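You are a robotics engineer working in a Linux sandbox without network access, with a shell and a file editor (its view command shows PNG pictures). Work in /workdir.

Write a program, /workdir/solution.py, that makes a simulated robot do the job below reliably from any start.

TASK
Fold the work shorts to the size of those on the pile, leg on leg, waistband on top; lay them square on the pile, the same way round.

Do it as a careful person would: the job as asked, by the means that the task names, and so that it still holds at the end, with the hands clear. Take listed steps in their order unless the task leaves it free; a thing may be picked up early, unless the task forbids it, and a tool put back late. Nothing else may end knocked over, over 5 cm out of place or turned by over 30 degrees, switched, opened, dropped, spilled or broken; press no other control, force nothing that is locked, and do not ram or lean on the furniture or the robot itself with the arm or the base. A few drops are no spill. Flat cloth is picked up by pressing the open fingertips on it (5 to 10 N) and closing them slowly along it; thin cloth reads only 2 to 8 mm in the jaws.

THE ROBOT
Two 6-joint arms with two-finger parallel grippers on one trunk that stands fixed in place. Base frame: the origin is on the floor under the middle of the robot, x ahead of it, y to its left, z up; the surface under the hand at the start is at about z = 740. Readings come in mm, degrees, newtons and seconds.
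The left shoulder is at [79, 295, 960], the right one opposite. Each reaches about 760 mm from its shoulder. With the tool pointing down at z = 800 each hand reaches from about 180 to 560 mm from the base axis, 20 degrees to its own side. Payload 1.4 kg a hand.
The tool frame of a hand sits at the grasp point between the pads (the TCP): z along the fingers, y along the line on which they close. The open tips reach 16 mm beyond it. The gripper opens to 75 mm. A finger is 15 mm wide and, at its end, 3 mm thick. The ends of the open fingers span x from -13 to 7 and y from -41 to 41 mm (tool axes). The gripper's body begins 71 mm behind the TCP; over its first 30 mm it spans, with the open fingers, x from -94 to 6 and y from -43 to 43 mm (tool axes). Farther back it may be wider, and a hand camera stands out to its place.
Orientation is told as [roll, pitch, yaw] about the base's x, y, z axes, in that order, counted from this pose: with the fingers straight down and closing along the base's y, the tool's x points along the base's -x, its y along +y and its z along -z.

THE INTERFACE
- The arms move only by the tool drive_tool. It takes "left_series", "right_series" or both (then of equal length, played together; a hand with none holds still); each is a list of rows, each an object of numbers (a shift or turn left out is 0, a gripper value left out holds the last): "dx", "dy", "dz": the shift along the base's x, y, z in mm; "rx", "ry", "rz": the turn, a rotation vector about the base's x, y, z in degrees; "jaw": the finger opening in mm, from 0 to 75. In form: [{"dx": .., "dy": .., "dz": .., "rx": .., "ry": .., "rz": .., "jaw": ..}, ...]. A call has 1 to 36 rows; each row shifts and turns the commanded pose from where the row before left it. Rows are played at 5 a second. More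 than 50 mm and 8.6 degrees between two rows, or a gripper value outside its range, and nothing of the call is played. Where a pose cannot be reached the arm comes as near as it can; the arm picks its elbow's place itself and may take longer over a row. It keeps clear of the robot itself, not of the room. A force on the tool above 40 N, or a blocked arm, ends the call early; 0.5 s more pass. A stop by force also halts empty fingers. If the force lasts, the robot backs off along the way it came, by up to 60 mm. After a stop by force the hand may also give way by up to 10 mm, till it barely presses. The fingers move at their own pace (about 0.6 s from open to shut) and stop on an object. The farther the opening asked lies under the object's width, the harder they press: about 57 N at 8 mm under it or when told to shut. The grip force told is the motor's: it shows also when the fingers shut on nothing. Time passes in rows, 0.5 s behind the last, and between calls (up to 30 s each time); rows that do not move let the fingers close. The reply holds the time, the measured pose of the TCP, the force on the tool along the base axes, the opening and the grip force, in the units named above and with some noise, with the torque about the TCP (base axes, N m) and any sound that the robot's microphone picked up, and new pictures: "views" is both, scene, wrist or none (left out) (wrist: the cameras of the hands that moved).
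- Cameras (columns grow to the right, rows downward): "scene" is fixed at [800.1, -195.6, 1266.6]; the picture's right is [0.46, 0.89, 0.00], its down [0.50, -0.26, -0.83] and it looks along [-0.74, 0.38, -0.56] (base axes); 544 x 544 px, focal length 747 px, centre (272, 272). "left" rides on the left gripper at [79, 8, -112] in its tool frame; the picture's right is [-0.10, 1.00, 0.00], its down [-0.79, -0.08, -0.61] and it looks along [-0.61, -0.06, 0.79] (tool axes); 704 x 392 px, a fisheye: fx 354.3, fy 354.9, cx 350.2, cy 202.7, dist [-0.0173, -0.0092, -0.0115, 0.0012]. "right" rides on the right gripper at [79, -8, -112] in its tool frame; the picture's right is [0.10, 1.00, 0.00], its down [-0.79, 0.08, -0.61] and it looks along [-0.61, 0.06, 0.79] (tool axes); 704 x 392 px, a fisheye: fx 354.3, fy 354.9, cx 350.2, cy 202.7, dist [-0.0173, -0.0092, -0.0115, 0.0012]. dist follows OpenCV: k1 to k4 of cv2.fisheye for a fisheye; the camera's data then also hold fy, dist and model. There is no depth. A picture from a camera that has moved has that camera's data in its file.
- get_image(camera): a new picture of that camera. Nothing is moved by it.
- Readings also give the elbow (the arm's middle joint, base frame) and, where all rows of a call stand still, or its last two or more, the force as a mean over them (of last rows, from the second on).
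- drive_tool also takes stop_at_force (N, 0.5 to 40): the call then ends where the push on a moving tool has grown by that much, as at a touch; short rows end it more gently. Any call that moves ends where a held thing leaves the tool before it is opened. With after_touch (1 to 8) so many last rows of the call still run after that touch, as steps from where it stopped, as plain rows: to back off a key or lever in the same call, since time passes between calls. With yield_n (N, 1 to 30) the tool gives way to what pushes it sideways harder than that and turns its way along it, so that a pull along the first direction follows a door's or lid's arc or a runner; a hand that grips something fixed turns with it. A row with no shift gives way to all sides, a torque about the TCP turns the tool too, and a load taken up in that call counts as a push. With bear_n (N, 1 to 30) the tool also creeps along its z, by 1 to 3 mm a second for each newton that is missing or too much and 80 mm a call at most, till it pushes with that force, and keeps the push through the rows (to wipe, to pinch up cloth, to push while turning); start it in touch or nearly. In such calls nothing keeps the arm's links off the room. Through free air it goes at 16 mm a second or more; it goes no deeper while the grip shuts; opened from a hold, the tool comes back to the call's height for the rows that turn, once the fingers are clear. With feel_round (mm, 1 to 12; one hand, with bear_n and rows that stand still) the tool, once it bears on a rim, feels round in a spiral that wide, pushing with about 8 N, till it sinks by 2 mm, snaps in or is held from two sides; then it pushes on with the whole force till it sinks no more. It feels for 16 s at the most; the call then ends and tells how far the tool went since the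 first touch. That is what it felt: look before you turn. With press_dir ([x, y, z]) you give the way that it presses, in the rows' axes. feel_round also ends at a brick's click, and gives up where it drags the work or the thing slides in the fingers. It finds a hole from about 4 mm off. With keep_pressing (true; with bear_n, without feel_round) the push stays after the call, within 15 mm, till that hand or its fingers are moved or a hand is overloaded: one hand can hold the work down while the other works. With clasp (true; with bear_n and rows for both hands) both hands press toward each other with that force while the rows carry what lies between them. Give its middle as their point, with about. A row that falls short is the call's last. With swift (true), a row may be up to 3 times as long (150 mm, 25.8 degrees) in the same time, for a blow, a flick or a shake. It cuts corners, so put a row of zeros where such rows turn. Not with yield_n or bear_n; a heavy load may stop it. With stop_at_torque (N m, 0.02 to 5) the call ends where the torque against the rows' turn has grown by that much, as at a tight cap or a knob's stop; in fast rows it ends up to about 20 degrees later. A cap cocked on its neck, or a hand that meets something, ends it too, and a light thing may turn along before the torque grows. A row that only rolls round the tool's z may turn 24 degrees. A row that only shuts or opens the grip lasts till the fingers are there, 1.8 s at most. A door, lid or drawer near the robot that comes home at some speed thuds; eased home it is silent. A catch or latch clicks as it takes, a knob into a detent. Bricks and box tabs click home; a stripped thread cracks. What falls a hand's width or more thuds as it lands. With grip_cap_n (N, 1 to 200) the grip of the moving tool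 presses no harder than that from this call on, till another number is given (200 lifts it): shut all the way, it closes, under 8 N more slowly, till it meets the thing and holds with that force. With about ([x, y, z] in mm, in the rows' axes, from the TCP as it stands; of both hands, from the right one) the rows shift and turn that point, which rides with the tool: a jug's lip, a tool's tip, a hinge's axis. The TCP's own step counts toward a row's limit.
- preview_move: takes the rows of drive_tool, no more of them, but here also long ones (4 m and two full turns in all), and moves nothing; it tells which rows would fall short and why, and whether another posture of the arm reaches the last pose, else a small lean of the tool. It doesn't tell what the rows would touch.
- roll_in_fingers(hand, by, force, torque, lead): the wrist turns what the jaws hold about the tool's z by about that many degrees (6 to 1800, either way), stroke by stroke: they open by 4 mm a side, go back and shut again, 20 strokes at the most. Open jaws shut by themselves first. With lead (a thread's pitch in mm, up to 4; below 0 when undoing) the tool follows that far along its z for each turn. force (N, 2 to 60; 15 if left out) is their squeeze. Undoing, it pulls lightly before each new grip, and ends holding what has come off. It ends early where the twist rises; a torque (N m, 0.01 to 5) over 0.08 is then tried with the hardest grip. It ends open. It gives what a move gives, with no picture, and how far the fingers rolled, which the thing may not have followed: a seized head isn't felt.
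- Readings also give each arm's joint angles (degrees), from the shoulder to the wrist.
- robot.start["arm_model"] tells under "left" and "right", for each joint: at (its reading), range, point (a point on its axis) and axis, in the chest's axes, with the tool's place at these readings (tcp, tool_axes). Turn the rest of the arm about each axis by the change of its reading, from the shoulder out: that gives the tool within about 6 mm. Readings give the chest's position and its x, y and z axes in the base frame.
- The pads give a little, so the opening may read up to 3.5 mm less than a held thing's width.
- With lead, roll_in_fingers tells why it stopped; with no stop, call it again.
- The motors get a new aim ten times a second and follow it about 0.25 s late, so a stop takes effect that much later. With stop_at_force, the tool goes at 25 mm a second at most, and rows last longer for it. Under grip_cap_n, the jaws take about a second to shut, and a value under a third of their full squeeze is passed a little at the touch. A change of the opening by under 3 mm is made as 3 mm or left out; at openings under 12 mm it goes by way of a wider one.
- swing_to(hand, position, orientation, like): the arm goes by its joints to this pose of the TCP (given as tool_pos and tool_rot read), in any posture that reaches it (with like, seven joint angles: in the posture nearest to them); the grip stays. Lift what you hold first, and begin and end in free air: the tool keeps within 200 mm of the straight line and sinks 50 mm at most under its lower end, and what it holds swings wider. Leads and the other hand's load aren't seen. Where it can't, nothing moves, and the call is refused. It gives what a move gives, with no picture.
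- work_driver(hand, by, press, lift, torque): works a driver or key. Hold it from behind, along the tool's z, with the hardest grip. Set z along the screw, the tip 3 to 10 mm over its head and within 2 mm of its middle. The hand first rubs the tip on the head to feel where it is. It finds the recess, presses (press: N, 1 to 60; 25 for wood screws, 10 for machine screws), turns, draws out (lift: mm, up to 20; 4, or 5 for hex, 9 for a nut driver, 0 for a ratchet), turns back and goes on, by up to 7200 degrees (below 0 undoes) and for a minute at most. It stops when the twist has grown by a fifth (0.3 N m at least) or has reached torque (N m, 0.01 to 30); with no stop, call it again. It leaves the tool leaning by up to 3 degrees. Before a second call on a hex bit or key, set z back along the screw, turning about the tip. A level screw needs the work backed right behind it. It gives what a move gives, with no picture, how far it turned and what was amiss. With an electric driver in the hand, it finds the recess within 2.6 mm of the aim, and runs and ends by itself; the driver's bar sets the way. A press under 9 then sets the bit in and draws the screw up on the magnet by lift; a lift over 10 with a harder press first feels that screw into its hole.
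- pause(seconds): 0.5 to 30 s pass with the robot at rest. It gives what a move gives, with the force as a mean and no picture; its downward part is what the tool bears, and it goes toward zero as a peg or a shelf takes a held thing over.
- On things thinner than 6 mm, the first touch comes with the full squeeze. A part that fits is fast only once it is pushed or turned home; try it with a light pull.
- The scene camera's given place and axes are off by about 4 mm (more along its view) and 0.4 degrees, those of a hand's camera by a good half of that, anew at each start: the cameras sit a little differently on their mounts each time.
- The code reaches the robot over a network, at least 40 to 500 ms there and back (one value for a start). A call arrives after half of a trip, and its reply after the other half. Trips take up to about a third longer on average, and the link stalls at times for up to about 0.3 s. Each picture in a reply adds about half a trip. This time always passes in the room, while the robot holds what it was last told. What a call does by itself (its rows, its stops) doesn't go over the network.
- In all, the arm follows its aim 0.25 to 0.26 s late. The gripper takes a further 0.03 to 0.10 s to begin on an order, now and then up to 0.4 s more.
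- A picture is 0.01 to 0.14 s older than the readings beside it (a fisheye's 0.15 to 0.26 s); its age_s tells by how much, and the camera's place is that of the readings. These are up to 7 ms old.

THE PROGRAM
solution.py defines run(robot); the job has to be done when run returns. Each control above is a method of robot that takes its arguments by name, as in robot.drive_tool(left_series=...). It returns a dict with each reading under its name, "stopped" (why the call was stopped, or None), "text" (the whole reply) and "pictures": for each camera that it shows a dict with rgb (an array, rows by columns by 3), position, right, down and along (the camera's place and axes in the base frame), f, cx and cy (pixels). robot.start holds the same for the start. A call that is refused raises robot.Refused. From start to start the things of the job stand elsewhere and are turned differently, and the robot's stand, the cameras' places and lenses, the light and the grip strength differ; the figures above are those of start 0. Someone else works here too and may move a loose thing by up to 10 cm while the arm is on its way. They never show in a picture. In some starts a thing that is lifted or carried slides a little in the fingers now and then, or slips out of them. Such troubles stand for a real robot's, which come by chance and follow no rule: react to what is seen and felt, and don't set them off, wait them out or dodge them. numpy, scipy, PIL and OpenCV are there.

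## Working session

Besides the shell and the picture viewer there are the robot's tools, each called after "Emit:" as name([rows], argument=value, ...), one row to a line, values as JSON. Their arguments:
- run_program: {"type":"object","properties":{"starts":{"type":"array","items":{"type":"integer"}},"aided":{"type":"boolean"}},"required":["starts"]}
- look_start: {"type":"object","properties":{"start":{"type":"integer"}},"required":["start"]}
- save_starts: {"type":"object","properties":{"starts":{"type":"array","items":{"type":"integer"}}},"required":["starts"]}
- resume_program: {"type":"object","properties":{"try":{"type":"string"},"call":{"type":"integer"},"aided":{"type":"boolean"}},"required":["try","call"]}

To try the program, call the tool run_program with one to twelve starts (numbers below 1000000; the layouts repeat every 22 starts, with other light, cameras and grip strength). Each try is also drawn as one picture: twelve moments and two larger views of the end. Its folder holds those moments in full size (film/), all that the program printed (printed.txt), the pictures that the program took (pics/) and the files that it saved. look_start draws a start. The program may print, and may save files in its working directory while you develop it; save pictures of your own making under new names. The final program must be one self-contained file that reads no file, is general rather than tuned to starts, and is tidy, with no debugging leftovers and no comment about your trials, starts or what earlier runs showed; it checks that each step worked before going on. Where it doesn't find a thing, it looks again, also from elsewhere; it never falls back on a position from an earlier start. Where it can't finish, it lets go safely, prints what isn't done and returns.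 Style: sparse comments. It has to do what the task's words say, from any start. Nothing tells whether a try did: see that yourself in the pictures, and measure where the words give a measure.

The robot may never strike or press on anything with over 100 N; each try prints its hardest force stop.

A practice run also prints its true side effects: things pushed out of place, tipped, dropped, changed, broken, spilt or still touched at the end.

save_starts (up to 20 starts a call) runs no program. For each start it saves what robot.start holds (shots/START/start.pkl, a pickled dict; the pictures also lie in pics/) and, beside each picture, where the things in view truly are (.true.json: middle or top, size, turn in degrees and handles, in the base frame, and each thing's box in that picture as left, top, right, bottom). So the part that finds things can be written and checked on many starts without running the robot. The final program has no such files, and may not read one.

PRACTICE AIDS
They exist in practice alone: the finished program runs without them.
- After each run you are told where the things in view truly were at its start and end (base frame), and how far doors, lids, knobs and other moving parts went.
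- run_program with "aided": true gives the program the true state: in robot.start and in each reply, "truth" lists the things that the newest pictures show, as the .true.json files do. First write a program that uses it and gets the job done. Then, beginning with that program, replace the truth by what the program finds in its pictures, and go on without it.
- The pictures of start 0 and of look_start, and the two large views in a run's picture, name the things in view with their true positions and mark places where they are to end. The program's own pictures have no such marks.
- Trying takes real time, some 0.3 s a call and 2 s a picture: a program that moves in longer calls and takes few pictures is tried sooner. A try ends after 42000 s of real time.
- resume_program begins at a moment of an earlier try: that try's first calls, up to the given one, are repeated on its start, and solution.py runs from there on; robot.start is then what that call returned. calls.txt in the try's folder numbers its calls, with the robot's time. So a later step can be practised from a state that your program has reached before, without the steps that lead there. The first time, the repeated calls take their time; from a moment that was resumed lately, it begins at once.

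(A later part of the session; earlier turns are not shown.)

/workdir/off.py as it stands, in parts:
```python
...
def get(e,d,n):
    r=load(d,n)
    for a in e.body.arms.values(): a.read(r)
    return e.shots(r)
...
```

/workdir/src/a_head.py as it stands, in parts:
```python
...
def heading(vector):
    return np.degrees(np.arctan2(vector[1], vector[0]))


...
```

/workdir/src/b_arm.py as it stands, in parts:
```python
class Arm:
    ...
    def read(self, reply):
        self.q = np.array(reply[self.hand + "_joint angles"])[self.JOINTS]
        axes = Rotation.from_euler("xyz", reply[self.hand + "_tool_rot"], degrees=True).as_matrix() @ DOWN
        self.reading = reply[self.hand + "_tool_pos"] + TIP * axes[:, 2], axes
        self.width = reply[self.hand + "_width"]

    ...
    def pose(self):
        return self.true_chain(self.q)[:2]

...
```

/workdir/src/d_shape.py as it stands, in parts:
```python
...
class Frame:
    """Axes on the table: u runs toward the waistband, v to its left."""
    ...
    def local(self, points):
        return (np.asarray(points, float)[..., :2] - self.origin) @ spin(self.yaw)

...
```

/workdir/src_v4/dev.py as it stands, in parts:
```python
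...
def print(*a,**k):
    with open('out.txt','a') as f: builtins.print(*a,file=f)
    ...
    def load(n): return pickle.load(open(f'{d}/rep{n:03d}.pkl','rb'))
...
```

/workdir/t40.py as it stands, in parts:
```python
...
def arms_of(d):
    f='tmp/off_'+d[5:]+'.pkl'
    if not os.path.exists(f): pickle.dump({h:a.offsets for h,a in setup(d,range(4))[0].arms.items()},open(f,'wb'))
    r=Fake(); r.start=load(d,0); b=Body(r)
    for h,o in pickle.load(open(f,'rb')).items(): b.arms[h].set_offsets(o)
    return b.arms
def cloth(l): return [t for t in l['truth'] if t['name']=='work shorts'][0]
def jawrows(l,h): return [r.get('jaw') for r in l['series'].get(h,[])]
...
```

```bash
cd /workdir && cat src/dev.py exp.py mk.sh rep.sh ends.py t39.py t40.py off.py; sh rep.sh 022 'HALF|OUT|AGAIN|Not|Once|REL'
```

```text
import time, pickle, os, re, builtins
np.set_printoptions(precision=1,suppress=True,linewidth=200)
def print(*a,**k):
    with open('out.txt','a') as f: builtins.print(*a,file=f)
def which(): return int(re.search(r'start(\d+)',os.getcwd())[1])
DEV=dict(n=0,t0=time.time(),log=[],truth=None,pile=None,call=0)
def dev_keep(r,body=None):
    if r.get('pictures'):
        pickle.dump(dict(body.reply if body else {},**r),open(f"rep{DEV['call']:03d}.pkl",'wb'))
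    for t in r.get('truth') or []:
        if t.get('name')=='work shorts': DEV['truth']=t; print('   T',np.int32(t['own_corners']).tolist(),'neck',np.int32(t['neck']),'top',t['top_z'],'open',t['lies_open'])
        elif t['centre'][2]>756: DEV['pile']=t
_drive=Body.drive; _init=Body.__init__
def dev_init(s,robot):
    _init(s,robot); dev_keep(robot.start)
def dev_drive(s,series,**o):
    st={h:(s.arms[h].goal.copy(),s.arms[h].command.copy(),s.arms[h].push.copy()) for h in HANDS}
    ok=_drive(s,series,**o); r=s.reply; DEV['call']+=1
    print(f"#{DEV['call']} t {r['t']} real {time.time()-DEV['t0']:.0f} rows {len(next(iter(series.values())))} gap {s.gap({h:a.q for h,a in s.arms.items()},max(a.width for a in s.arms.values())):.0f}",(r['stopped'] or '')[:150])
    for h in series:
        a=s.arms[h]; p,R=a.pose(); g,G,_=a.true_chain(st[h][0])
        print(f"    {h[0]} {p} err{p-g}{turn_vector(R@G.T)} F{r[h+'_contact_force']} w{r[h+'_width']} g{r[h+'_finger_force']}")
    for l in r['text'].split('\n'):
        if 'reach' in l or 'sound' in l or 'heard' in l: print('    !!',l[:220])
    DEV['log'].append(dict({k:v for k,v in r.items() if k!='pictures'},st=st,series=series,o=o)); pickle.dump(DEV['log'],open('log.pkl','wb'))
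    dev_keep(r)
    return ok
Body.drive=dev_drive; Body.__init__=dev_init
def final_look(j,poses):
    S=[]
    for g in poses:
        j.body.swing({h:j.arms[h].pose_like(*v,width=75) for h,v in g.items()},jaw={h:14 for h in g},views='both',rest=1); S+=j.look()
    return S
def mosaic(shots,name,height=TABLE+6):
    G=np.dstack(np.meshgrid(np.arange(850,100,-1.),np.arange(500,-850,-1.),indexing='ij'))
    acc=np.zeros(G.shape[:2]+(3,)); tot=np.zeros(G.shape[:2])
    for s in shots:
        clear=cv2.morphologyEx((s.cloth|s.wood).astype(np.uint8),cv2.MORPH_CLOSE,np.ones((11,11)))
        clear=cv2.erode(cv2.morphologyEx(clear,cv2.MORPH_OPEN,np.ones((9,9))),np.ones((5,5)))
        rise=s.place[2]-height; far=((G-s.place[:2])**2).sum(2)+rise**2
        w=s.from_above(clear,G,height)*(rise**2/far)**14
        acc+=w[...,None]*s.from_above(s.rgb,G,height); tot+=w
    im=(acc/np.maximum(tot,1e-300)[...,None]).astype(np.uint8)[...,::-1].copy()
    for x in range(200,850,100):
        for y in range(-800,500,100): cv2.circle(im,(500-y,850-x),2,(0,255,255) if y else (0,0,255),-1)
    cv2.imwrite(name,im)
def resumed(robot,d,call):
    d='/workdir/runs/'+d; now=robot.start
    def load(n): return pickle.load(open(f'{d}/rep{n:03d}.pkl','rb'))
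    class R:
        start=load(0)
        def __getattr__(s,n): return getattr(robot,n)
    j=Job(R()); shots=[]
    for n in range(4):
        r=load(n)
        for a in j.arms.values(): a.read(r)
        shots+=j.eyes.shots(r)
    j.eyes.calibrate(shots); j.first=shots
    L=pickle.load(open(d+'/log.pkl','rb'))[call-1]
    for h,a in j.arms.items():
        a.read(now); a.goal,a.command,a.push=L['st'][h]
    j.body.reply=now; dev_keep({'truth':L.get('truth')}); DEV['call']=call
    return j
def rel():
    T=DEV['pile']; psi=T['yaw']+90; Q=Frame(Frame(T['centre'][:2],psi).world([-139,158]),psi)
    print('REL',Q.local(np.array(DEV['truth']['own_corners']+[DEV['truth']['neck']])).round().astype(int).tolist(),DEV['truth']['top_z'],'C',Q.local(np.array(DEV['truth']['corners'])).round().astype(int).tolist(),T['centre'],T['yaw'])
    return Q
VAR={}
def after(name,f):
    g=getattr(Job,name)
    def h(s,*a,**k):
        print('>>',name); r=g(s,*a,**k); f(s,r); return r
    setattr(Job,name,h)
def tr(F):
    T=DEV['truth']
    return (F.local(np.array(T['own_corners']+[T['neck']])).round().astype(int).tolist(),T['top_z']) if T else ''
def d_look(s,r): DEV['S']=r
def d_open(s,r):
    L=s.lie; print('OPEN',L.frame.origin,round(L.frame.yaw,1),'len',round(L.length),'crotch',round(L.crotch,1),'gap',np.array(L.between_legs(62)),'wall',s.arms['right'].wall,tr(L.frame))
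    if DEV.get('S'): mosaic(DEV['S'],'open.png')
def d_half(s,r): print('HALF',s.half.origin,round(s.half.yaw,1),round(s.share,2),tr(s.half)); mosaic(DEV['S'],'half.png')
def d_pile(s,r):
    p=s.pile; print('PILE',p.centre,round(p.frame.yaw,1),'L',round(p.length),'h',round(p.height),round(p.share,2),round(p.cover,2),DEV['pile'] and (DEV['pile']['centre'],DEV['pile']['yaw']+90))
def d_end(s,r):
    mosaic(s.shots,'end.png',780); print('OUT',s.out,'draw',s.plan.draw,'slew',s.plan.slew,'off',s.plan.offset)
    if DEV['pile']: rel()
after('look_over',d_look); after('find_open',d_open); after('find_halved',d_half); after('find_pile',d_pile); after('inspect',d_end)
after('approach',lambda s,r:print('AWAY',len(s.away),len(s.away) and np.percentile(s.away,[25,45,65])))
after('pinch',lambda s,r:print('GRIP',{h:(p.round().tolist(),angles_of(R).round().tolist(),s.arms[h].width) for h,(p,R) in r.items()}))
after('release',lambda s,r:DEV['pile'] and rel())
_run=run
def run(robot):
    for k,v in VAR.get(which(),{}).items(): setattr(Job if hasattr(Job,k) else Landing,k,v)
    try: _run(robot)
    except Exception:
        import traceback; print(traceback.format_exc()); raise

_pi=Pile.__init__
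def pi(s,*a):
    _pi(s,*a)
    if len(a)>3: print('AGAIN',s.found,s.centre-a[3].centre,getattr(s,'share',0),getattr(s,'cover',0))
Pile.__init__=pi
cat src/[a-e]_*.py src/dev.py exp.py > solution.py; date
for d in runs/$1_*; do echo "== $d $(cat $d/printed.txt | tr '\n' ' ' | cut -c1-400)"; grep -hE "^($2)" $d/out.txt | cut -c1-200; grep -h REL $d/out.txt | tail -1 | sed 's/\] \[[0-9]*\.0.*//'; done
import sys,glob,cv2,numpy as np,os
# ends.py RUN name:y0:y1,... [starts]   one row per name
n=int(sys.argv[1]); W=int(os.environ.get('W',1800))
ds=[f'runs/{n:03d}_start{s}' for s in sys.argv[3:]] or sorted(glob.glob(f'runs/{n:03d}_*'))
rows=[]
for k in range(0,len(ds),6):
 for spec in sys.argv[2].split(','):
  name,y0,y1=spec.split(':'); ims=[]
  for d in ds[k:k+6]:
    im=cv2.imread(f'{d}/{name}.png') if os.path.exists(f'{d}/{name}.png') else np.zeros((750,1350,3),np.uint8)
    im=im[(70 if int(y0)>0 else 170):730,500-int(y0):500-int(y1)]; sc=min(W/min(len(ds),6)/im.shape[1],1); im=cv2.resize(im,None,fx=sc,fy=sc,interpolation=cv2.INTER_AREA)
    im=np.clip(im*1.3,0,255).astype(np.uint8); cv2.putText(im,d.split('start')[-1]+' '+name,(5,20),0,.6,(0,255,255),2); ims.append(im)
  rows.append(np.hstack(ims))
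w=max(r.shape[1] for r in rows)
cv2.imwrite('tmp/a.png',np.vstack([np.pad(r,((0,0),(0,w-r.shape[1]),(0,0))) for r in rows]))
exec(open('off.py').read())
for d in sys.argv[1:]:
    L=pickle.load(open(d+'/log.pkl','rb'))
    ks=[i for i,l in enumerate(L) if len(l['series'])==2 and [r.get('jaw') for r in l['series']['left']]==[25,50]]
    if not ks: continue
    r=Fake(); r.start=load(d,0); b=Body(r); out=[]
    for l in L[ks[0]-int(os.environ.get('K',4)):ks[0]]:
        for a in b.arms.values(): a.read(l)
        p,q=b.arms['left'].reading[0],b.arms['right'].reading[0]; F=Frame(p[:2],heading(p-q))
        t=[t for t in l['truth'] if t['name']=='work shorts'][0]; c=np.array(t['own_corners'])
        out.append(f"{int(p[2])} "+' '.join(str(np.int32(np.r_[F.local(x),x[2]-740])).replace('  ',' ') for x in c[2:]))
    print(d[5:],l['left_width'],' | '.join(out))
exec(open('off.py').read())
def arms_of(d):
    f='tmp/off_'+d[5:]+'.pkl'
    if not os.path.exists(f): pickle.dump({h:a.offsets for h,a in setup(d,range(4))[0].arms.items()},open(f,'wb'))
    r=Fake(); r.start=load(d,0); b=Body(r)
    for h,o in pickle.load(open(f,'rb')).items(): b.arms[h].set_offsets(o)
    return b.arms
def cloth(l): return [t for t in l['truth'] if t['name']=='work shorts'][0]
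def jawrows(l,h): return [r.get('jaw') for r in l['series'].get(h,[])]
if __name__=='__main__':
  for d in sys.argv[1:]:
    L=pickle.load(open(d+'/log.pkl','rb')); A=arms_of(d)
    ks=[i for i,l in enumerate(L) if jawrows(l,'left')==[25,50]]
    if not ks: continue
    k=[i for i,l in enumerate(L[:ks[0]]) if jawrows(l,'right')[-2:]==[0,0]][-1]
    w=[i for i,l in enumerate(L[:ks[0]]) if jawrows(l,'left')[-2:]==[0,0]][-1]
    a=A['right']; a.read(L[k-1]); p0,R0=a.pose(); a.read(L[k]); p1=a.pose()[0]
    c0,c1=np.array(cloth(L[k-1])['own_corners']),np.array(cloth(L[k])['own_corners'])
    b=A['left']; b.read(L[w]); c2=np.array(cloth(L[w])['own_corners'])
    e=np.array(cloth(L[ks[0]+1])['own_corners']); F=Frame(e[1,:2],20.7)
    print(d[5:],'before',np.array([c0[:2,1].mean()-p0[1],c0[0,1]-c0[1,1]]),'roll',angles_of(R0)[2].round(1),'after',np.array([c1[:2,1].mean()-p1[1],c1[0,1]-c1[1,1]]),L[k]['right_width'],'-> hem',F.local(e[0]),'| waist',(c2[2:,1].mean()-b.pose()[0][1]).round(),F.local(e[3])-F.local(e[2]))
import pickle,glob,sys,time,os
exec(''.join(open(f).read() for f in sorted(glob.glob('src/[a-d]_*.py'))))
np.set_printoptions(precision=1,suppress=True,linewidth=200)
class Fake: pass
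def load(d,n): return pickle.load(open(f'{d}/rep{n:03d}.pkl','rb'))
def setup(d,ns):
    r=Fake(); r.start=load(d,0); b=Body(r); e=Eyes(b); shots=[]
    for n in ns: shots+=get(e,d,n)
    e.calibrate(shots); return b,e,shots
def get(e,d,n):
    r=load(d,n)
    for a in e.body.arms.values(): a.read(r)
    return e.shots(r)
def px(P): return np.int32(np.round(np.stack([(GRID[0,-1,1]-np.array(P)[...,1])/CELL,(GRID[-1,0,0]-np.array(P)[...,0])/CELL],-1)))
def cal(d):
    r=Fake(); r.start=load(d,0); b=Body(r); e=Eyes(b)
    b.arms,e.anchors,e.rest,S=pickle.load(open('tmp/cal_'+d[5:]+'.pkl','rb')); return b,e,S
def reps(d): return sorted(int(f[-7:-4]) for f in glob.glob(d+'/rep*.pkl'))
def pile_truth(d,n):
    T=[t for t in load(d,n)['truth'] if t['name'].startswith('folded') and t['centre'][2]>756][0]
    psi=T['yaw']+90; return Frame(Frame(T['centre'][:2],psi).world([-139,158.5]),psi)
== runs/022_start155 
HALF [186.6 141.7] 22.0 0.77 ([[47, -135], [-2, -309], [456, -185], [488, -158], [438, 8]], 778.0)
Once more: the fingers missed some of the cloth.
HALF [188.5 115.5] 23.0 0.82 ([[46, -120], [17, -309], [438, -194], [471, -173], [444, 1]], 774.0)
Once more: the fingers missed some of the cloth.
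Not done: the shorts lie leg on leg but are not folded across or on the pile (the legs do not lie on each other).
== runs/022_start156 
HALF [159.3 143.6] 21.8 1.0 ([[8, -312], [13, -319], [485, -184], [464, -192], [467, -11]], 764.0)
AGAIN False [4.2 2.6] 1.0 0.5277777777777778
REL [[270, -229], [239, -242], [336, -108], [318, -117], [331, 63]] 821.0 C [[84, 73], [90, -212], [270, -229], [332, 71]] [338.0, -514.0, 764.0] -86.0
REL [[214, -294], [179, -306], [271, -166], [261, -176], [256, 8]] 804.0 C [[-3, 1], [2, -272], [214, -294], [256, 14]] [337.0, -514.0, 764.0] -86.0
OUT [ 14.4  -5.2  13.4 -13.9] draw 90 slew 8 off [61.4 65.8]
REL [[214, -294], [179, -306], [271, -166], [261, -176], [256, 8]] 804.0 C [[-3, 1], [2, -272], [214, -294], [256, 14]] [337.0, -514.0, 764.0] -86.0
REL [[214, -294], [179, -306], [271, -166], [261, -176], [256, 8]] 804.0 C [[-3, 1], [2, -272], [214, -294], [256, 14]
== runs/022_start157 
HALF [156.8 154.9] 19.1 1.0 ([[23, -323], [8, -314], [483, -184], [468, -185], [469, -3]], 772.0)
AGAIN True [ 0.1 -1.6] 0.9782016348773842 1.0
REL [[224, -258], [202, -259], [306, -138], [296, -128], [302, 38]] 820.0 C [[50, -228], [224, -258], [303, 44], [61, 48]] [446.0, -542.0, 764.0] -95.0
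REL [[198, -303], [176, -304], [272, -177], [265, -169], [263, 6]] 809.0 C [[6, -278], [198, -303], [264, 7], [7, -14]] [446.0, -542.0, 764.0] -95.0
OUT [  9.8  -2.1  13.4 -15.6] draw 60 slew 42 off [37.3 47.3]
REL [[198, -303], [176, -304], [272, -177], [265, -169], [263, 6]] 809.0 C [[6, -278], [198, -303], [264, 7], [7, -14]] [446.0, -542.0, 764.0] -95.0
REL [[198, -303], [176, -304], [272, -177], [265, -169], [263, 6]] 809.0 C [[6, -278], [198, -303], [264, 7], [7, -14]
== runs/022_start158 
HALF [162.1 152.1] 19.9 1.0 ([[8, -321], [6, -313], [481, -186], [468, -186], [469, -9]], 772.0)
AGAIN False [3.5 0.1] 0.99581589958159 0.6944444444444444
REL [[207, -299], [181, -302], [283, -152], [280, -154], [264, 22]] 825.0 C [[25, -1], [33, -272], [207, -299], [264, 29]] [411.0, -527.0, 764.0] -80.0
REL [[208, -299], [181, -302], [283, -152], [280, -154], [264, 22]] 811.0 C [[24, 1], [15, -266], [208, -299], [265, 30]] [411.0, -527.0, 764.0] -80.0
Not done: the folded shorts do not lie square on the pile (they reach 27 mm beyond its edge).
REL [[208, -299], [181, -302], [283, -152], [280, -154], [264, 22]] 811.0 C [[24, 1], [15, -266], [208, -299], [265, 30]
== runs/022_start161 
HALF [163.2 144.3] 21.1 1.0 ([[1, -305], [12, -319], [485, -184], [466, -181], [467, -3]], 771.0)
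AGAIN False [ 1.  -1.7] 0.996031746031746 0.7222222222222222
REL [[191, -301], [160, -319], [271, -188], [254, -184], [270, -7]] 826.0 C [[30, -290], [191, -301], [269, -5], [30, -7]] [433.0, -532.0, 764.0] -96.0
REL [[191, -301], [160, -319], [271, -189], [254, -184], [269, -8]] 811.0 C [[-6, -281], [191, -301], [269, -5], [25, -7]] [433.0, -532.0, 764.0] -96.0
OUT [13.9 -3.8  2.3 -0.5] draw 0 slew 38 off [0. 0.]
REL [[191, -301], [160, -319], [271, -189], [254, -184], [269, -8]] 811.0 C [[-6, -281], [191, -301], [269, -5], [25, -7]] [433.0, -532.0, 764.0] -96.0
REL [[191, -301], [160, -319], [271, -189], [254, -184], [269, -8]] 811.0 C [[-6, -281], [191, -301], [269, -5], [25, -7]
== runs/022_start163 
HALF [160.8 143.2] 19.5 1.0 ([[-1, -315], [3, -305], [476, -179], [470, -182], [467, 0]], 769.0)
AGAIN True [ 0.8 -2.2] 0.9837837837837838 1.0
REL [[237, -211], [227, -194], [303, -71], [298, -72], [295, 101]] 815.0 C [[43, 87], [57, -181], [237, -211], [295, 101]] [437.0, -601.0, 764.0] -93.0
REL [[229, -290], [214, -275], [266, -139], [264, -139], [223, 35]] 801.0 C [[-23, -37], [22, -285], [229, -290], [223, 35]] [437.0, -602.0, 764.0] -93.0
Not done: the folded shorts do not lie square on the pile (they reach 31 mm beyond its edge).
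REL [[229, -290], [214, -275], [266, -139], [264, -139], [223, 35]] 801.0 C [[-23, -37], [22, -285], [229, -290], [223, 35]
== runs/022_start164 
HALF [168.3 139.8] 21.3 1.0 ([[48, -331], [2, -308], [476, -187], [466, -188], [467, -10]], 769.0)
AGAIN False [ 1.3 -2.2] 0.9875 0.6944444444444444
REL [[196, -293], [183, -284], [274, -139], [284, -128], [257, 38]] 827.0 C [[35, -260], [196, -293], [257, 42], [23, 8]] [422.0, -549.0, 764.0] -102.0
REL [[196, -293], [183, -284], [274, -140], [284, -128], [257, 39]] 814.0 C [[18, -254], [196, -293], [256, 42], [22, 9]] [422.0, -549.0, 764.0] -102.0
Not done: the folded shorts do not lie square on the pile (they reach 37 mm beyond its edge).
REL [[196, -293], [183, -284], [274, -140], [284, -128], [257, 39]] 814.0 C [[18, -254], [196, -293], [256, 42], [22, 9]
== runs/022_start165 
HALF [165.6 130. ] 22.5 0.93 ([[6, -296], [10, -320], [468, -169], [473, -181], [469, -9]], 782.0)
Once more: the fingers missed some of the cloth.
HALF [179.7 132.2] 20.7 0.74 ([[21, -302], [41, -331], [436, -175], [452, -180], [449, -12]], 785.0)
AGAIN False [2.8 0.1] 0.9803921568627451 0.7222222222222222
REL [[269, -177], [253, -186], [358, -38], [367, -47], [364, 122]] 827.0 C [[104, 103], [105, -158], [271, -181], [363, 132]] [457.0, -582.0, 764.0] -79.0
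REL [[171, -286], [154, -293], [263, -155], [281, -154], [279, 12]] 817.0 C [[20, 8], [-10, -258], [174, -289], [279, 23]] [457.0, -582.0, 764.0] -79.0
OUT [ 14.4   2.2  21.1 -14.5] draw 150 slew 26 off [102.3 109.7]
REL [[171, -286], [154, -293], [263, -155], [281, -154], [279, 12]] 817.0 C [[20, 8], [-10, -258], [174, -289], [279, 23]] [457.0, -582.0, 764.0] -79.0
REL [[171, -286], [154, -293], [263, -155], [281, -154], [279, 12]] 817.0 C [[20, 8], [-10, -258], [174, -289], [279, 23]
== runs/022_start166 
Not done: the shorts are neither folded nor on the pile (the legs do not lie on each other).
== runs/022_start173 
HALF [161.  149.4] 20.3 1.0 ([[11, -322], [5, -313], [480, -191], [474, -171], [468, 3]], 772.0)
AGAIN False [-0.3 -1.1] 1.0 0.5
REL [[160, -310], [153, -309], [266, -182], [268, -155], [272, 13]] 829.0 C [[15, -277], [160, -310], [272, 13], [18, 0]] [350.0, -551.0, 764.0] -106.0
REL [[161, -310], [153, -309], [266, -182], [268, -155], [272, 12]] 800.0 C [[-12, -268], [161, -310], [272, 12], [15, 4]] [350.0, -551.0, 764.0] -106.0
OUT [17.8 -1.5 17.8 -4.7] draw 0 slew 42 off [0. 0.]
REL [[161, -310], [153, -309], [266, -182], [268, -155], [272, 12]] 800.0 C [[-12, -268], [161, -310], [272, 12], [15, 4]] [350.0, -551.0, 764.0] -106.0
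REL [[161, -310], [153, -309], [266, -182], [268, -155], [272, 12]] 800.0 C [[-12, -268], [161, -310], [272, 12], [15, 4]
== runs/022_start174 
HALF [163.6 156.3] 19.2 1.0 ([[8, -322], [5, -315], [481, -184], [470, -187], [465, -5]], 770.0)
AGAIN False [ 1.9 -0.3] 0.996031746031746 0.7222222222222222
REL [[223, -253], [209, -251], [307, -114], [297, -105], [286, 61]] 823.0 C [[48, 42], [47, -225], [223, -253], [286, 67]] [405.0, -563.0, 764.0] -92.0
REL [[200, -298], [185, -294], [272, -151], [267, -142], [243, 31]] 814.0 C [[2, -14], [12, -280], [200, -298], [243, 34]] [405.0, -563.0, 764.0] -92.0
Not done: the folded shorts do not lie square on the pile (they reach 29 mm beyond its edge).
REL [[200, -298], [185, -294], [272, -151], [267, -142], [243, 31]] 814.0 C [[2, -14], [12, -280], [200, -298], [243, 34]
== runs/022_start175 
HALF [165.5 145.1] 20.3 1.0 ([[-2, -311], [6, -311], [479, -185], [458, -181], [462, -3]], 767.0)
AGAIN False [ 3.3 -0.4] 1.0 0.6666666666666666
REL [[241, -248], [222, -252], [319, -119], [307, -99], [308, 64]] 821.0 C [[72, 55], [62, -221], [241, -248], [308, 64]] [396.0, -557.0, 764.0] -82.0
REL [[203, -286], [184, -289], [281, -158], [281, -140], [279, 25]] 807.0 C [[33, 21], [12, -258], [203, -286], [279, 25]] [396.0, -558.0, 764.0] -82.0
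Not done: the folded shorts do not lie square on the pile (they reach 30 mm beyond its edge).
REL [[203, -286], [184, -289], [281, -158], [281, -140], [279, 25]] 807.0 C [[33, 21], [12, -258], [203, -286], [279, 25]
```

```bash
cd /workdir && for d in runs/021_*; do echo "== $d"; grep -hE "^(HALF|OUT|PILE)" $d/out.txt | cut -c1-200; grep -h REL $d/out.txt | tail -1; done; sed -n '/^def across/,/^import time/p' runs/021_start132/solution.py > tmp/old_e.py; diff tmp/old_e.py src/e_job.py
```

```text
== runs/021_start132
HALF [159.7 136.7] 21.7 0.98 ([[-13, -290], [5, -312], [476, -178], [465, -175], [465, 9]], 766.0)
PILE [ 337.6 -436.5] -10.7 L 271 h 761 0.98 0.97 ([331.0, -448.0, 764.0], -9.0)
OUT [ 1.2  7.6  4.6 -5.1] draw 0 slew 14 off [0. 0.]
REL [[212, -299], [177, -315], [281, -188], [266, -180], [275, 1]] 804.0 C [[10, -284], [212, -299], [275, 1], [23, 4]] [331.0, -448.0, 764.0] -99.0
== runs/021_start133
HALF [153.  141.9] 20.9 1.0 ([[10, -309], [-1, -312], [474, -185], [436, -121], [466, 2]], 763.0)
PILE [ 468.6 -590.3] 8.0 L 275 h 761 0.97 1.0 ([465.0, -594.0, 764.0], 9.0)
OUT [ 6.4 -2.5  2.5 -3.8] draw 180 slew 32 off [122.8 131.6]
REL [[197, -304], [189, -310], [268, -192], [267, -181], [273, 1]] 804.0 C [[16, 4], [-4, -266], [197, -304], [273, 1]] [464.0, -594.0, 764.0] -81.0
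== runs/021_start135
HALF [163.3 144.4] 20.6 1.0 ([[4, -306], [9, -318], [484, -182], [471, -183], [470, 1]], 766.0)
PILE [ 443.1 -534.8] -6.7 L 273 h 759 0.98 1.0 ([446.0, -542.0, 764.0], -5.0)
OUT [  3.7   3.8  12.6 -15.1] draw 60 slew 42 off [40.9 43.9]
REL [[218, -295], [202, -298], [277, -170], [273, -172], [267, 10]] 806.0 C [[8, -276], [218, -295], [267, 10], [15, 0]] [446.0, -542.0, 764.0] -95.0
== runs/021_start137
HALF [164.7 139.1] 22.3 1.0 ([[17, -305], [12, -308], [485, -183], [484, -175], [475, 4]], 769.0)
PILE [ 358.6 -530.1] 12.6 L 274 h 763 0.98 1.0 ([372.0, -531.0, 764.0], 14.0)
OUT [ 1.7  8.6 10.1 -0.8] draw 90 slew 4 off [61.4 65.8]
REL [[195, -316], [187, -309], [278, -180], [282, -179], [280, 4]] 803.0 C [[22, -1], [15, -279], [195, -316], [280, 4]] [372.0, -532.0, 764.0] -76.0
== runs/021_start141
HALF [157.6 148.5] 19.3 1.0 ([[3, -306], [15, -322], [487, -179], [474, -191], [472, -3]], 765.0)
PILE [ 435.  -598.4] -4.3 L 275 h 763 0.98 1.0 ([437.0, -601.0, 764.0], -3.0)
OUT [10.8  1.7 18.3 -9.8] draw 120 slew 42 off [ 63.6 104.8]
REL [[231, -280], [193, -306], [274, -158], [268, -164], [249, 21]] 798.0 C [[-3, -6], [9, -278], [231, -280], [249, 22]] [437.0, -602.0, 764.0] -93.0
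== runs/021_start142
HALF [159.1 141.6] 20.8 0.94 ([[-8, -283], [11, -314], [486, -186], [473, -183], [477, 3]], 765.0)
PILE [ 422.2 -542.3] -13.4 L 273 h 762 0.93 1.0 ([422.0, -550.0, 764.0], -12.0)
OUT [ 7.4 -2.7 11.8 -9.4] draw 0 slew 48 off [0. 0.]
REL [[218, -280], [165, -311], [270, -179], [253, -171], [270, 11]] 805.0 C [[-3, -263], [218, -280], [270, 11], [20, 5]] [422.0, -550.0, 764.0] -102.0
== runs/021_start144
HALF [177.5 145.4] 21.7 0.94 ([[28, -315], [39, -324], [502, -169], [495, -167], [476, 15]], 772.0)
PILE [ 320.5 -459.8] -7.1 L 277 h 763 0.99 0.97 ([361.0, -455.0, 764.0], -4.0)
OUT [9.2 1.6 0.6 7.5] draw 60 slew 10 off [40.9 43.9]
REL [[196, -324], [166, -334], [274, -191], [270, -189], [263, -9]] 801.0 C [[-3, -298], [196, -324], [269, -13], [19, -14]] [359.0, -455.0, 764.0] -93.0
== runs/021_start146
HALF [166.3 145.3] 21.0 1.0 ([[1, -307], [10, -316], [472, -183], [470, -186], [464, -6]], 769.0)
PILE [ 425.9 -527.6] 0.2 L 276 h 760 0.96 0.97 ([426.0, -531.0, 764.0], 2.0)
OUT [ 6.9 -3.5  1.4  0.2] draw 0 slew 30 off [0. 0.]
REL [[196, -315], [183, -304], [266, -189], [269, -192], [274, -12]] 806.0 C [[23, -2], [-3, -263], [196, -315], [274, -6]] [426.0, -531.0, 764.0] -88.0
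== runs/021_start147
HALF [160.9 144.3] 20.0 1.0 ([[4, -306], [12, -320], [483, -178], [471, -184], [468, -2]], 767.0)
PILE [ 317.1 -530. ] -7.5 L 276 h 760 0.95 1.0 ([315.0, -536.0, 764.0], -6.0)
OUT [16.6 -8.1 -0.1  5.8] draw 60 slew 24 off [40.9 43.9]
REL [[196, -313], [170, -325], [264, -194], [256, -196], [260, -16]] 804.0 C [[-1, -302], [196, -313], [260, -16], [5, -21]] [315.0, -536.0, 764.0] -96.0
== runs/021_start148
HALF [160.5 141.2] 20.4 1.0 ([[5, -309], [3, -317], [479, -189], [463, -177], [465, -3]], 766.0)
PILE [ 320.7 -514.9] 2.8 L 276 h 761 0.91 0.97 ([318.0, -520.0, 764.0], 4.0)
OUT [ 8.9 -0.3  0.9  2.4] draw 90 slew 8 off [61.4 65.8]
REL [[197, -305], [172, -326], [273, -195], [270, -173], [270, -10]] 808.0 C [[18, -4], [-1, -288], [197, -305], [270, -9]] [318.0, -520.0, 764.0] -86.0
== runs/021_start149
HALF [161.8 141.5] 21.8 1.0 ([[-3, -305], [0, -312], [475, -179], [464, -176], [459, 5]], 764.0)
PILE [ 416.8 -502.9] -3.7 L 273 h 760 0.99 0.97 ([411.0, -508.0, 764.0], -2.0)
OUT [15.6  2.9 10.3 -0.1] draw 0 slew 30 off [0. 0.]
REL [[177, -316], [144, -331], [272, -183], [272, -176], [277, 3]] 801.0 C [[-10, -268], [177, -316], [277, 3], [25, 8]] [411.0, -508.0, 764.0] -92.0
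== runs/021_start150
HALF [157.4 149.3] 18.9 0.94 ([[-2, -293], [19, -324], [490, -183], [470, -198], [477, -11]], 767.0)
PILE [ 376.7 -573. ] -1.8 L 277 h 763 0.98 1.0 ([374.0, -576.0, 764.0], -1.0)
OUT [13.4 -4.6  2.2  6.1] draw 60 slew 30 off [37.3 47.3]
REL [[208, -303], [167, -327], [266, -180], [256, -183], [257, 0]] 806.0 C [[-5, -295], [208, -303], [257, 0], [10, -6]] [374.0, -577.0, 764.0] -91.0
222,223d221
<         for hand in poses:
<             self.arms[hand].touched(TABLE)
292c290
<         hem = {"right": self.grip_pose("right", frame.at(self.HEM_GRIP, middle, 2), frame.yaw)}
---
>         hem = {"right": self.grip_pose("right", frame.at(self.HEM_GRIP, middle + self.OFF, 2), frame.yaw)}
306,307c304
<         self.body.swing(raised(waist, self.HOVER), views="wrist", rest=1)
<         self.pictures()
---
>         self.body.swing(raised(waist, self.HOVER))
337,338c334,335
<         self.body.move(laid(0, hem + 22, waist + 30), laid(0.2, hem - 8, waist + 5), step=20)
<         self.body.move(laid(0.42, hem - 38, waist - 15), laid(0.62, hem - 82, waist - 38), step=20)
---
>         self.body.move(laid(0.03, hem + 35, waist + 45), laid(0.2, hem + 4, waist + 17), step=20)
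>         self.body.move(laid(0.42, hem - 32, waist - 10), laid(0.62, hem - 80, waist - 37), step=20)
365c362,363
<                    across(body, Frame(place + [20, -20], half.yaw), span, waist + 30, 20), step=20, views="wrist", rest=1)
---
>                    across(body, Frame(place + [20, -20], half.yaw), span, waist + 30, 20),
>                    across(body, Frame(place + [130, -170], half.yaw), span, waist + 30, 20), step=20, views="wrist", rest=1)
409d406
< import time, pickle, os, re, builtins
```

```bash
cd /workdir && python3 ends.py 22 half:380:-220 && grep -hE "^(PILE)" runs/022_*/out.txt; ls runs/022_start155 runs/022_start155/pics runs/022_start155/film; cat sheet.py; cat dry.py
```

```text
PILE [ 460.8 -586. ] 7.7 L 274 h 762 0.96 1.0 ([464.0, -594.0, 764.0], 9.0)
PILE [ 460.6 -585.9] 7.7 L 274 h 761 0.98 1.0 ([464.0, -594.0, 764.0], 9.0)
PILE [ 336.3 -508.1] 3.1 L 275 h 761 0.95 0.97 ([338.0, -514.0, 764.0], 4.0)
PILE [ 442.3 -541.9] -6.8 L 276 h 764 0.93 1.0 ([446.0, -542.0, 764.0], -5.0)
PILE [ 412.6 -522. ] 9.1 L 277 h 761 0.94 1.0 ([412.0, -527.0, 764.0], 10.0)
PILE [ 434.7 -527.2] -6.7 L 276 h 761 0.97 0.97 ([433.0, -532.0, 764.0], -6.0)
PILE [ 440.9 -600.4] -4.4 L 276 h 763 0.94 1.0 ([437.0, -601.0, 764.0], -3.0)
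PILE [ 426.5 -543. ] -13.6 L 275 h 765 0.93 1.0 ([422.0, -549.0, 764.0], -12.0)
PILE [ 457.4 -575.9] 9.7 L 276 h 761 0.91 0.94 ([457.0, -582.0, 764.0], 11.0)
PILE [ 457.4 -576.2] 9.8 L 276 h 761 0.92 0.97 ([457.0, -582.0, 764.0], 11.0)
PILE [ 349.6 -545.3] -17.6 L 275 h 760 0.94 1.0 ([350.0, -551.0, 764.0], -16.0)
PILE [ 405.4 -556.9] -3.2 L 275 h 762 0.96 1.0 ([405.0, -562.0, 764.0], -2.0)
PILE [ 399.1 -549. ] 6.6 L 274 h 760 0.99 1.0 ([396.0, -557.0, 764.0], 8.0)
runs/022_start155:
calls.txt
film
film.png
half.png
log.pkl
open.png
out.txt
pics
printed.txt
rep000.pkl
rep001.pkl
rep002.pkl
rep003.pkl
rep005.pkl
rep016.pkl
rep017.pkl
rep019.pkl
rep029.pkl
rep030.pkl
rep032.pkl
rep053.pkl
rep054.pkl
rep055.pkl
rep056.pkl
rep058.pkl
rep075.pkl
rep076.pkl
rep077.pkl
rep078.pkl
rep080.pkl
rep097.pkl
rep098.pkl
rep099.pkl
rep100.pkl
rep101.pkl
rep102.pkl
solution.py

runs/022_start155/film:
00_0s.png
01_24s.png
02_46s.png
03_64s.png
04_90s.png
05_111s.png
06_138s.png
07_162s.png
08_200s.png
09_233s.png
10_261s.png
11_279s.png

runs/022_start155/pics:
000_left.json
000_left.png
000_right.json
000_right.png
000_scene.json
000_scene.png
001_left.json
001_left.png
001_right.json
001_right.png
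002_left.json
002_left.png
002_right.json
002_right.png
002_scene.json
002_scene.png
003_left.json
003_left.png
003_right.json
003_right.png
007_left.json
007_left.png
007_scene.json
007_scene.png
021_left.json
021_left.png
021_right.json
021_right.png
021_scene.json
021_scene.png
022_left.json
022_left.png
022_right.json
022_right.png
022_scene.json
022_scene.png
025_right.json
025_right.png
025_scene.json
025_scene.png
037_left.json
037_left.png
037_right.json
037_right.png
037_scene.json
037_scene.png
038_left.json
038_left.png
038_right.json
038_right.png
038_scene.json
038_scene.png
041_right.json
041_right.png
041_scene.json
041_scene.png
068_left.json
068_left.png
068_right.json
068_right.png
068_scene.json
068_scene.png
069_left.json
069_left.png
069_right.json
069_right.png
069_scene.json
069_scene.png
070_right.json
070_right.png
070_scene.json
070_scene.png
071_right.json
071_right.png
071_scene.json
071_scene.png
073_left.json
073_left.png
073_right.json
073_right.png
073_scene.json
073_scene.png
092_left.json
092_left.png
092_right.json
092_right.png
092_scene.json
092_scene.png
093_left.json
093_left.png
093_right.json
093_right.png
093_scene.json
093_scene.png
094_right.json
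094_right.png
094_scene.json
094_scene.png
095_right.json
095_right.png
095_scene.json
095_scene.png
097_left.json
097_left.png
097_right.json
097_right.png
097_scene.json
097_scene.png
116_left.json
116_left.png
116_right.json
116_right.png
116_scene.json
116_scene.png
117_left.json
117_left.png
117_right.json
117_right.png
117_scene.json
117_scene.png
118_left.json
118_left.png
118_right.json
118_right.png
118_scene.json
118_scene.png
119_left.json
119_left.png
119_right.json
119_right.png
119_scene.json
119_scene.png
120_left.json
120_left.png
120_right.json
120_right.png
120_scene.json
120_scene.png
121_left.json
121_left.png
121_right.json
121_right.png
121_scene.json
121_scene.png
import sys,glob,cv2,numpy as np,os
ds=sys.argv[1].split(','); pats=sys.argv[2:] or ['0[1-9]*','00[1-9]*']
Hh=int(os.environ.get('H',200)); W=int(os.environ.get('W',1850))
rows=[]
for d in ds:
    n,s=d.split(':'); d=sorted(glob.glob(f'runs/{int(n):03d}_*start{s}' if n else f'runs/*start{s}'))[-1]
    fs=sorted(set(f for p in pats for f in glob.glob(f'{d}/pics/{p}.png')))
    rows.append([])
    for f in fs:
        im=cv2.imread(f); im=cv2.resize(im,(im.shape[1]*Hh//im.shape[0],Hh),interpolation=cv2.INTER_AREA)
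        if 'scene' not in f: im=im[::-1,::-1].copy()
        cv2.putText(im,s+' '+os.path.basename(f)[:-4],(5,15),0,.5,(0,255,255),1)
        if sum(i.shape[1] for i in rows[-1])+im.shape[1]>W: rows.append([])
        rows[-1].append(im)
rows=[np.hstack(r) for r in rows if r]; w=max(r.shape[1] for r in rows)
cv2.imwrite(os.environ.get('O','tmp/a.png'),np.vstack([np.pad(r,((0,0),(0,w-r.shape[1]),(0,0))) for r in rows]))
# kinematic dry run of src/[a-e]: no cloth, no pictures
import sys,pickle,os,glob,json,builtins,inspect
src=''.join(open(f).read() for f in sorted(glob.glob('src/[a-e]_*.py')))
V=int(os.environ.get('V',0)); N=float(os.environ.get('N',0)); FAIL=eval(os.environ.get('FAIL','[]'))
PILES={1:(464,-594,-81),10:(422,-550,-102),17:(410,-508,-93),20:(405,-562,-92),3:(446,-542,-95),4:(412,-527,-80),14:(426,-531,-88),0:(331,-448,-99),2:(338,-514,-86),5:(372,-531,-76),6:(320,-429,-90),7:(433,-532,-96),8:(372,-511,-86),9:(437,-601,-93),11:(457,-582,-79),12:(361,-455,-94),13:(429,-529,-85),15:(315,-536,-96),16:(318,-520,-86),18:(374,-576,-91),19:(350,-551,-106),21:(396,-558,-82)}
for k0 in map(int,sys.argv[1:]):
    G={}; exec(src,G); np=G['np']; k=k0%22; np.set_printoptions(precision=0,suppress=True,linewidth=200); rng=np.random.default_rng(k0); Frame=G['Frame']
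    st=pickle.load(open(f'shots/{k}/start.pkl','rb'))
    T=[t for f in glob.glob(f'shots/{k}/**/*.true.json',recursive=True) for t in (lambda j:j if isinstance(j,list) else j.get('things',j.get('truth')))(json.load(open(f))) if t['name']=='work shorts'][0]
    class R:
        start=st
        class Refused(Exception): pass
    W=dict(o=np.array([T['own_corners'][0][0],T['neck'][1]])+N*rng.normal(size=2)*[2,2],gap=50,n=0,hold=None); wall=T['neck'][1]-765; low=dict(gap=(999,),clear=(999,),wall=(999,),far=(999,),jump=(0,))
    B=G['Body']; play=B.play
    def fplay(s,paths,**o):
        who='/'.join(f'{f.function}:{f.lineno}' for f in inspect.stack()[2:4])
        n=len(next(iter(paths.values()))); w=max([a.width for a in s.arms.values()]+[o.get('jaw') or 0])
        gs=[s.gap({h:paths[h][i] if h in paths else a.goal for h,a in s.arms.items()},w) for i in range(n)]
        cl=min(s.arms[h].clearance(*s.arms[h].true_chain(q)[:2],s.arms[h].width) for h in paths for q in paths[h])
        bl=[s.arms[h].balls(q+s.arms[h].offsets,s.arms[h].width) for h in paths for q in paths[h]]
        wl=min((c[:,1]-r).min() for c,r in bl)-wall; fw=945-max((c[:,0]+r).max() for c,r in bl)
        wr=min(s.arms[h].links(q+s.arms[h].offsets)[2][3,1] for h in paths for q in paths[h])-wall
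        for key,v in dict(gap=min(gs),clear=cl,wall=min(wl,wr-75),far=fw).items(): low[key]=min(low[key],(round(v),who))
        if V: print('  play',n,who,'gap',round(min(gs)),round(gs[-1]),'clear',round(cl),'wall',round(wl),round(wr),*[f'{h[0]} {s.arms[h].true_chain(p[-1])[0]}{G["angles_of"](s.arms[h].true_chain(p[-1])[1])}' for h,p in paths.items()])
        return play(s,paths,**o)
    def drive(s,series,**o):
        for h,rows in series.items():
            a=s.arms[h]; a.q=a.goal.copy()
            for r in rows: a.width=r.get('jaw',a.width)
            if rows[-1].get('jaw')==0:
                W['n']+=1; a.width=2 if W['n'] in FAIL else 6
                if h=='right': W['gap']=10
        return True
    B.play=fplay; B.drive=drive
    J=G['Job']; job=J(R)
    class Sh:
        rim=np.array([[0,-317.],[480,-197],[480,-1],[0,-35]])
        def __init__(s,*a):
            s.frame=Frame(job.centre-[220,0],N*rng.normal()); s.length=479; s.crotch=185; s.flat=1
        def half_width(s,u): return np.interp(u,[0,100,180,200,300,400,450,480],[317,311,295,285,267,223,199,197])
        def between_legs(s,u): return 0,W['gap']
    class Pi:
        found=1; overhang=lambda s,x:np.zeros(4); length=275; height=761; width=316
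        def __init__(s,*a):
            if len(a)>3: s.found=0
            s.centre=np.array(PILES[k][:2])+[0,6]+N*rng.normal(size=2)*[2,2]; y=PILES[k][2]+90-1.4; s.frame=Frame(Frame(s.centre,y).world([-137.5,158]),y)
        def beyond(s,p): return np.zeros(300)
        def sights(s,*a): return np.zeros((300,3)),np.ones((300,3))
        def rim(s,*a): return np.zeros((300,2))
    G['Shorts']=Sh; G['Pile']=Pi; G['cloth_map']=lambda *a:(np.zeros(G['GRID'].shape[:2]),np.zeros(G['GRID'].shape[:2],bool)); G['table_end']=lambda s:wall+N*rng.normal()*5+5
    def calib(s,*a):
        for arm in s.body.arms.values(): arm.set_offsets(N*rng.normal(size=6)*[.4,.3,1,4,2,3.5])
    G['Eyes'].shots=lambda s,*a:[]; G['Eyes'].calibrate=calib
    def patches(*a):
        c=job.half.world([325,-2]) if hasattr(job,'half') else getattr(job,'centre',W['o']+[220,0])
        return [(c[None],Frame([165,145],21).world([[0,-110]]*3+[[479,-110]]*3)),(np.array([PILES[k][:2]],float),np.zeros((2,2)))]
    G['patches']=patches; G['fit_outline']=lambda o,r,f:(Frame([165,145]+N*rng.normal(size=2)*7,21+N*rng.normal()*1.5),1)
    try: job.run()
    except G['Trouble'] as e: print('TROUBLE',e)
    p=getattr(job,'plan',None)
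    print('START',k0,W['o'],PILES[k],p and f'draw {p.draw} {np.array(p.offset)} slew {p.slew} ',*[f'{a} {b}' for a,b in low.items() if b[0]<dict(gap=48,clear=4,wall=35,far=30,jump=-1)[a]],flush=True)
```

View /workdir/tmp/a.png

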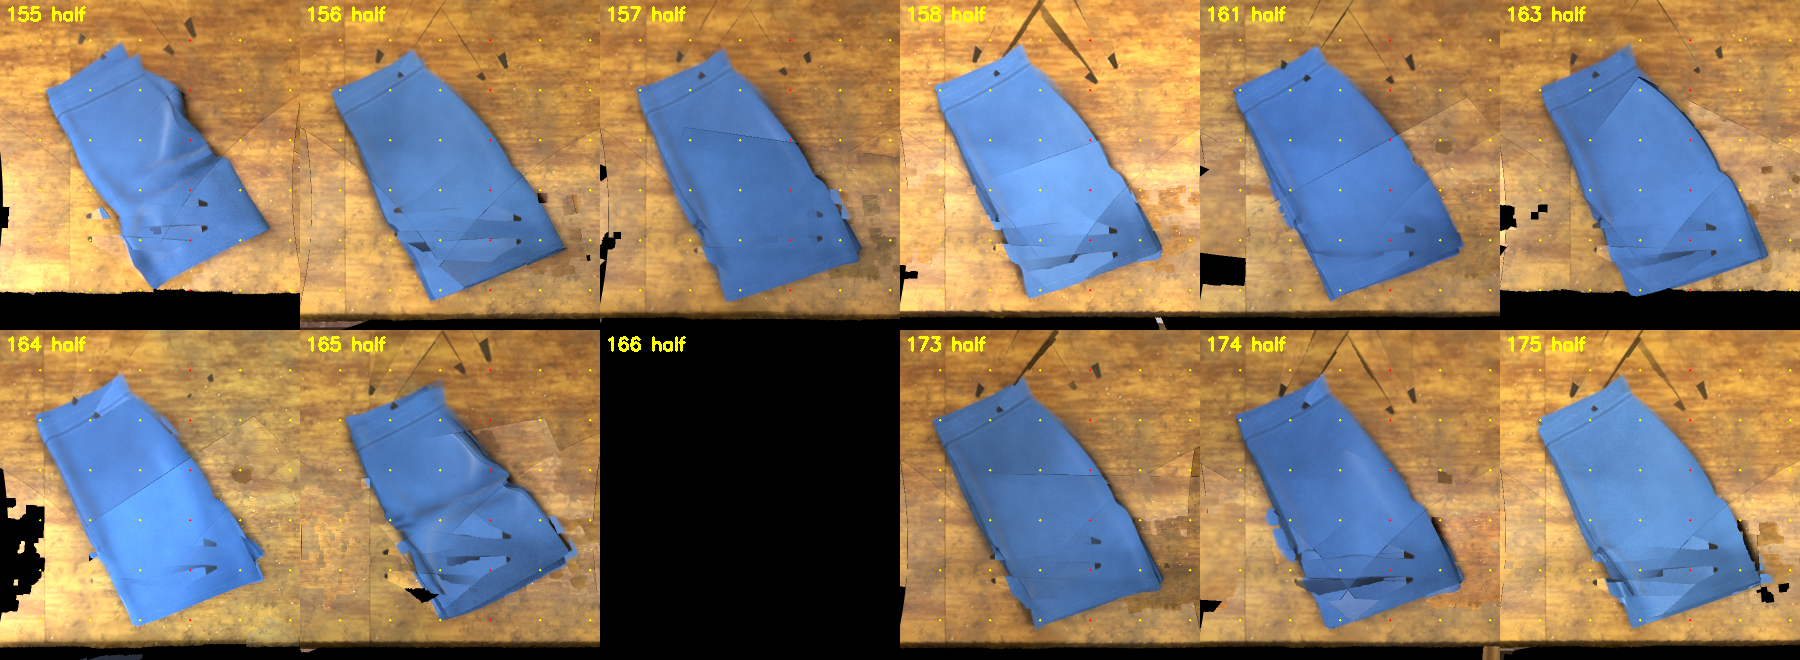

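```bash
cd /workdir && cat > t41.py <<'E'
src=open('t40.py').read().split("if __name__")[0]; exec(src)
for d in sys.argv[1:]:
    L=pickle.load(open(d+'/log.pkl','rb')); A=arms_of(d)
    ks=[i for i,l in enumerate(L) if len(l['series'])==2 and jawrows(l,'left')==[25,50]]
    if not ks: continue
    out=[]
    for l in L[ks[0]-int(os.environ.get('K',4)):ks[0]]:
        for a in A.values(): a.read(l)
        p,q=A['left'].pose()[0],A['right'].pose()[0]; F=Frame(q[:2],heading(p-q))
        c=np.array(cloth(l)['own_corners'])
        out.append(f"z{int(q[2]-740)},{int(p[2]-740)} s{int(np.linalg.norm(p-q))} "+''.join(str(np.int32(np.r_[F.local(x),x[2]-740]).tolist()).replace(' ','') for x in c[:2]))
    print(d[5:8],d[14:],l['right_width'],' | '.join(out))
E
python3 t41.py runs/021_* runs/022_*
```

```text
021 132 3.4 z292,241 s363 [-51,14,32][-59,-12,36] | z244,167 s373 [-79,-54,31][-86,-90,34] | z171,123 s374 [-118,-111,2][-107,-135,7] | z29,23 s379 [-90,-235,2][-74,-257,8]
021 133 4.1 z293,238 s366 [-48,-41,33][-67,-54,41] | z244,185 s376 [-71,-57,1][-89,-66,4] | z170,122 s377 [-107,-127,2][-123,-129,15] | z24,19 s374 [-84,-243,2][-96,-246,16]
021 135 3.7 z286,233 s364 [-35,-13,23][-53,-27,29] | z239,190 s369 [-73,-59,1][-84,-67,2] | z166,119 s377 [-99,-127,2][-106,-135,4] | z25,18 s382 [-77,-242,2][-73,-255,3]
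021 137 3.2 z290,232 s372 [-63,47,35][-86,16,45] | z243,178 s376 [-82,-18,1][-100,-44,11] | z171,118 s379 [-100,-124,1][-104,-127,12] | z26,21 s375 [-69,-246,1][-74,-249,12]
021 141 3.4 z288,231 s365 [-53,17,28][-62,-5,29] | z238,175 s372 [-80,-15,1][-94,-43,1] | z168,117 s377 [-117,-125,2][-114,-141,2] | z23,18 s371 [-101,-235,2][-91,-252,2]
021 142 3.5 z296,246 s377 [-52,39,53][-49,-21,44] | z244,182 s381 [-67,43,5][-76,-21,1] | z171,118 s381 [-119,-97,2][-106,-138,3] | z28,21 s385 [-89,-227,3][-71,-260,5]
021 144 3.6 z223,193 s380 [-87,-28,2][-78,-68,18] | z151,119 s382 [-93,-138,2][-83,-149,27] | z15,19 s380 [-80,-237,2][-69,-246,28] | z15,14 s380 [-80,-237,2][-70,-246,28]
021 146 3.3 z290,239 s366 [-90,20,43][-56,-6,35] | z240,166 s374 [-91,26,1][-93,-13,4] | z167,122 s377 [-104,-128,1][-95,-139,14] | z23,20 s374 [-80,-240,1][-71,-250,14]
021 147 3.6 z295,235 s375 [-51,0,37][-66,-20,42] | z244,164 s386 [-74,-10,1][-90,-28,2] | z170,116 s382 [-102,-124,1][-104,-136,4] | z27,20 s380 [-78,-238,2][-71,-252,2]
021 148 3.6 z297,231 s380 [-33,-33,35][-53,-43,43] | z245,184 s384 [-58,-57,1][-76,-74,4] | z173,117 s387 [-92,-129,1][-110,-127,3] | z28,17 s381 [-82,-246,2][-85,-254,5]
021 149 3.5 z291,240 s371 [-35,2,28][-51,-18,34] | z241,183 s374 [-77,-37,1][-87,-61,2] | z170,123 s378 [-110,-125,2][-111,-131,8] | z29,22 s374 [-84,-250,2][-80,-258,7]
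021 150 3.6 z292,239 s374 [-37,35,45][-54,10,37] | z242,195 s378 [-53,22,1][-79,-11,1] | z168,121 s382 [-110,-111,2][-106,-141,2] | z23,21 s379 [-96,-221,2][-76,-254,3]
022 155 8.2 z288,230 s363 [63,263,2][-61,57,45] | z249,190 s372 [36,196,3][-53,61,6] | z168,115 s377 [2,37,5][-87,-130,1] | z24,17 s370 [-2,-80,2][-65,-251,1]
022 156 3.5 z290,231 s373 [-38,-11,29][-54,-27,36] | z252,183 s378 [-49,-31,1][-66,-49,5] | z170,118 s383 [-84,-130,1][-93,-132,8] | z23,18 s381 [-77,-242,2][-72,-249,8]
022 157 3.5 z291,236 s374 [-42,-35,30][-64,-37,53] | z255,191 s382 [-50,-47,1][-70,-51,19] | z173,119 s383 [-85,-131,1][-103,-114,8] | z24,18 s382 [-75,-242,2][-89,-230,11]
022 158 3.5 z289,233 s379 [-47,-13,27][-60,-28,48] | z250,193 s384 [-63,-33,1][-73,-41,14] | z170,117 s386 [-107,-115,2][-112,-105,15] | z23,17 s380 [-86,-244,2][-87,-235,15]
022 161 3.5 z289,239 s371 [-56,1,30][-60,-25,35] | z250,195 s377 [-71,0,1][-74,-25,1] | z170,119 s380 [-109,-105,2][-105,-118,4] | z22,15 s376 [-86,-237,2][-75,-251,3]
022 163 3.2 z292,234 s371 [-58,24,21][-69,7,51] | z253,197 s379 [-87,14,1][-84,9,18] | z170,118 s379 [-121,-121,2][-115,-107,11] | z23,18 s376 [-99,-247,2][-93,-236,11]
022 164 3.2 z288,224 s377 [-40,-57,17][-66,-87,63] | z253,180 s382 [-48,-89,2][-83,-97,40] | z171,120 s384 [-64,-165,2][-104,-137,7] | z23,19 s382 [-35,-272,2][-79,-246,11]
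022 165 3.1 z286,230 s372 [-79,27,55][-98,2,49] | z248,196 s377 [-77,6,14][-95,-25,10] | z165,118 s379 [-104,-117,8][-107,-143,16] | z22,16 s376 [-81,-233,7][-78,-258,16]
022 166 3.1 z274,234 s375 [101,291,3][-45,36,39] | z237,189 s381 [70,225,3][-49,50,4] | z156,117 s386 [23,65,2][-90,-138,2] | z7,18 s382 [13,-49,2][-76,-238,2]
022 173 3.8 z287,232 s372 [-36,2,27][-52,-7,49] | z251,190 s376 [-51,-34,1][-59,-36,15] | z167,118 s382 [-102,-119,2][-108,-106,14] | z24,17 s379 [-78,-244,2][-84,-235,15]
022 174 3.6 z290,233 s372 [-54,-11,32][-67,-23,52] | z251,198 s374 [-68,-30,1][-75,-33,16] | z169,119 s381 [-106,-112,2][-111,-105,12] | z24,19 s377 [-81,-241,2][-83,-234,12]
022 175 4.2 z287,234 s370 [-51,10,27][-69,-27,53] | z249,196 s373 [-69,5,1][-78,-24,17] | z168,118 s378 [-115,-111,2][-111,-117,19] | z25,17 s376 [-88,-239,2][-80,-241,22]
```

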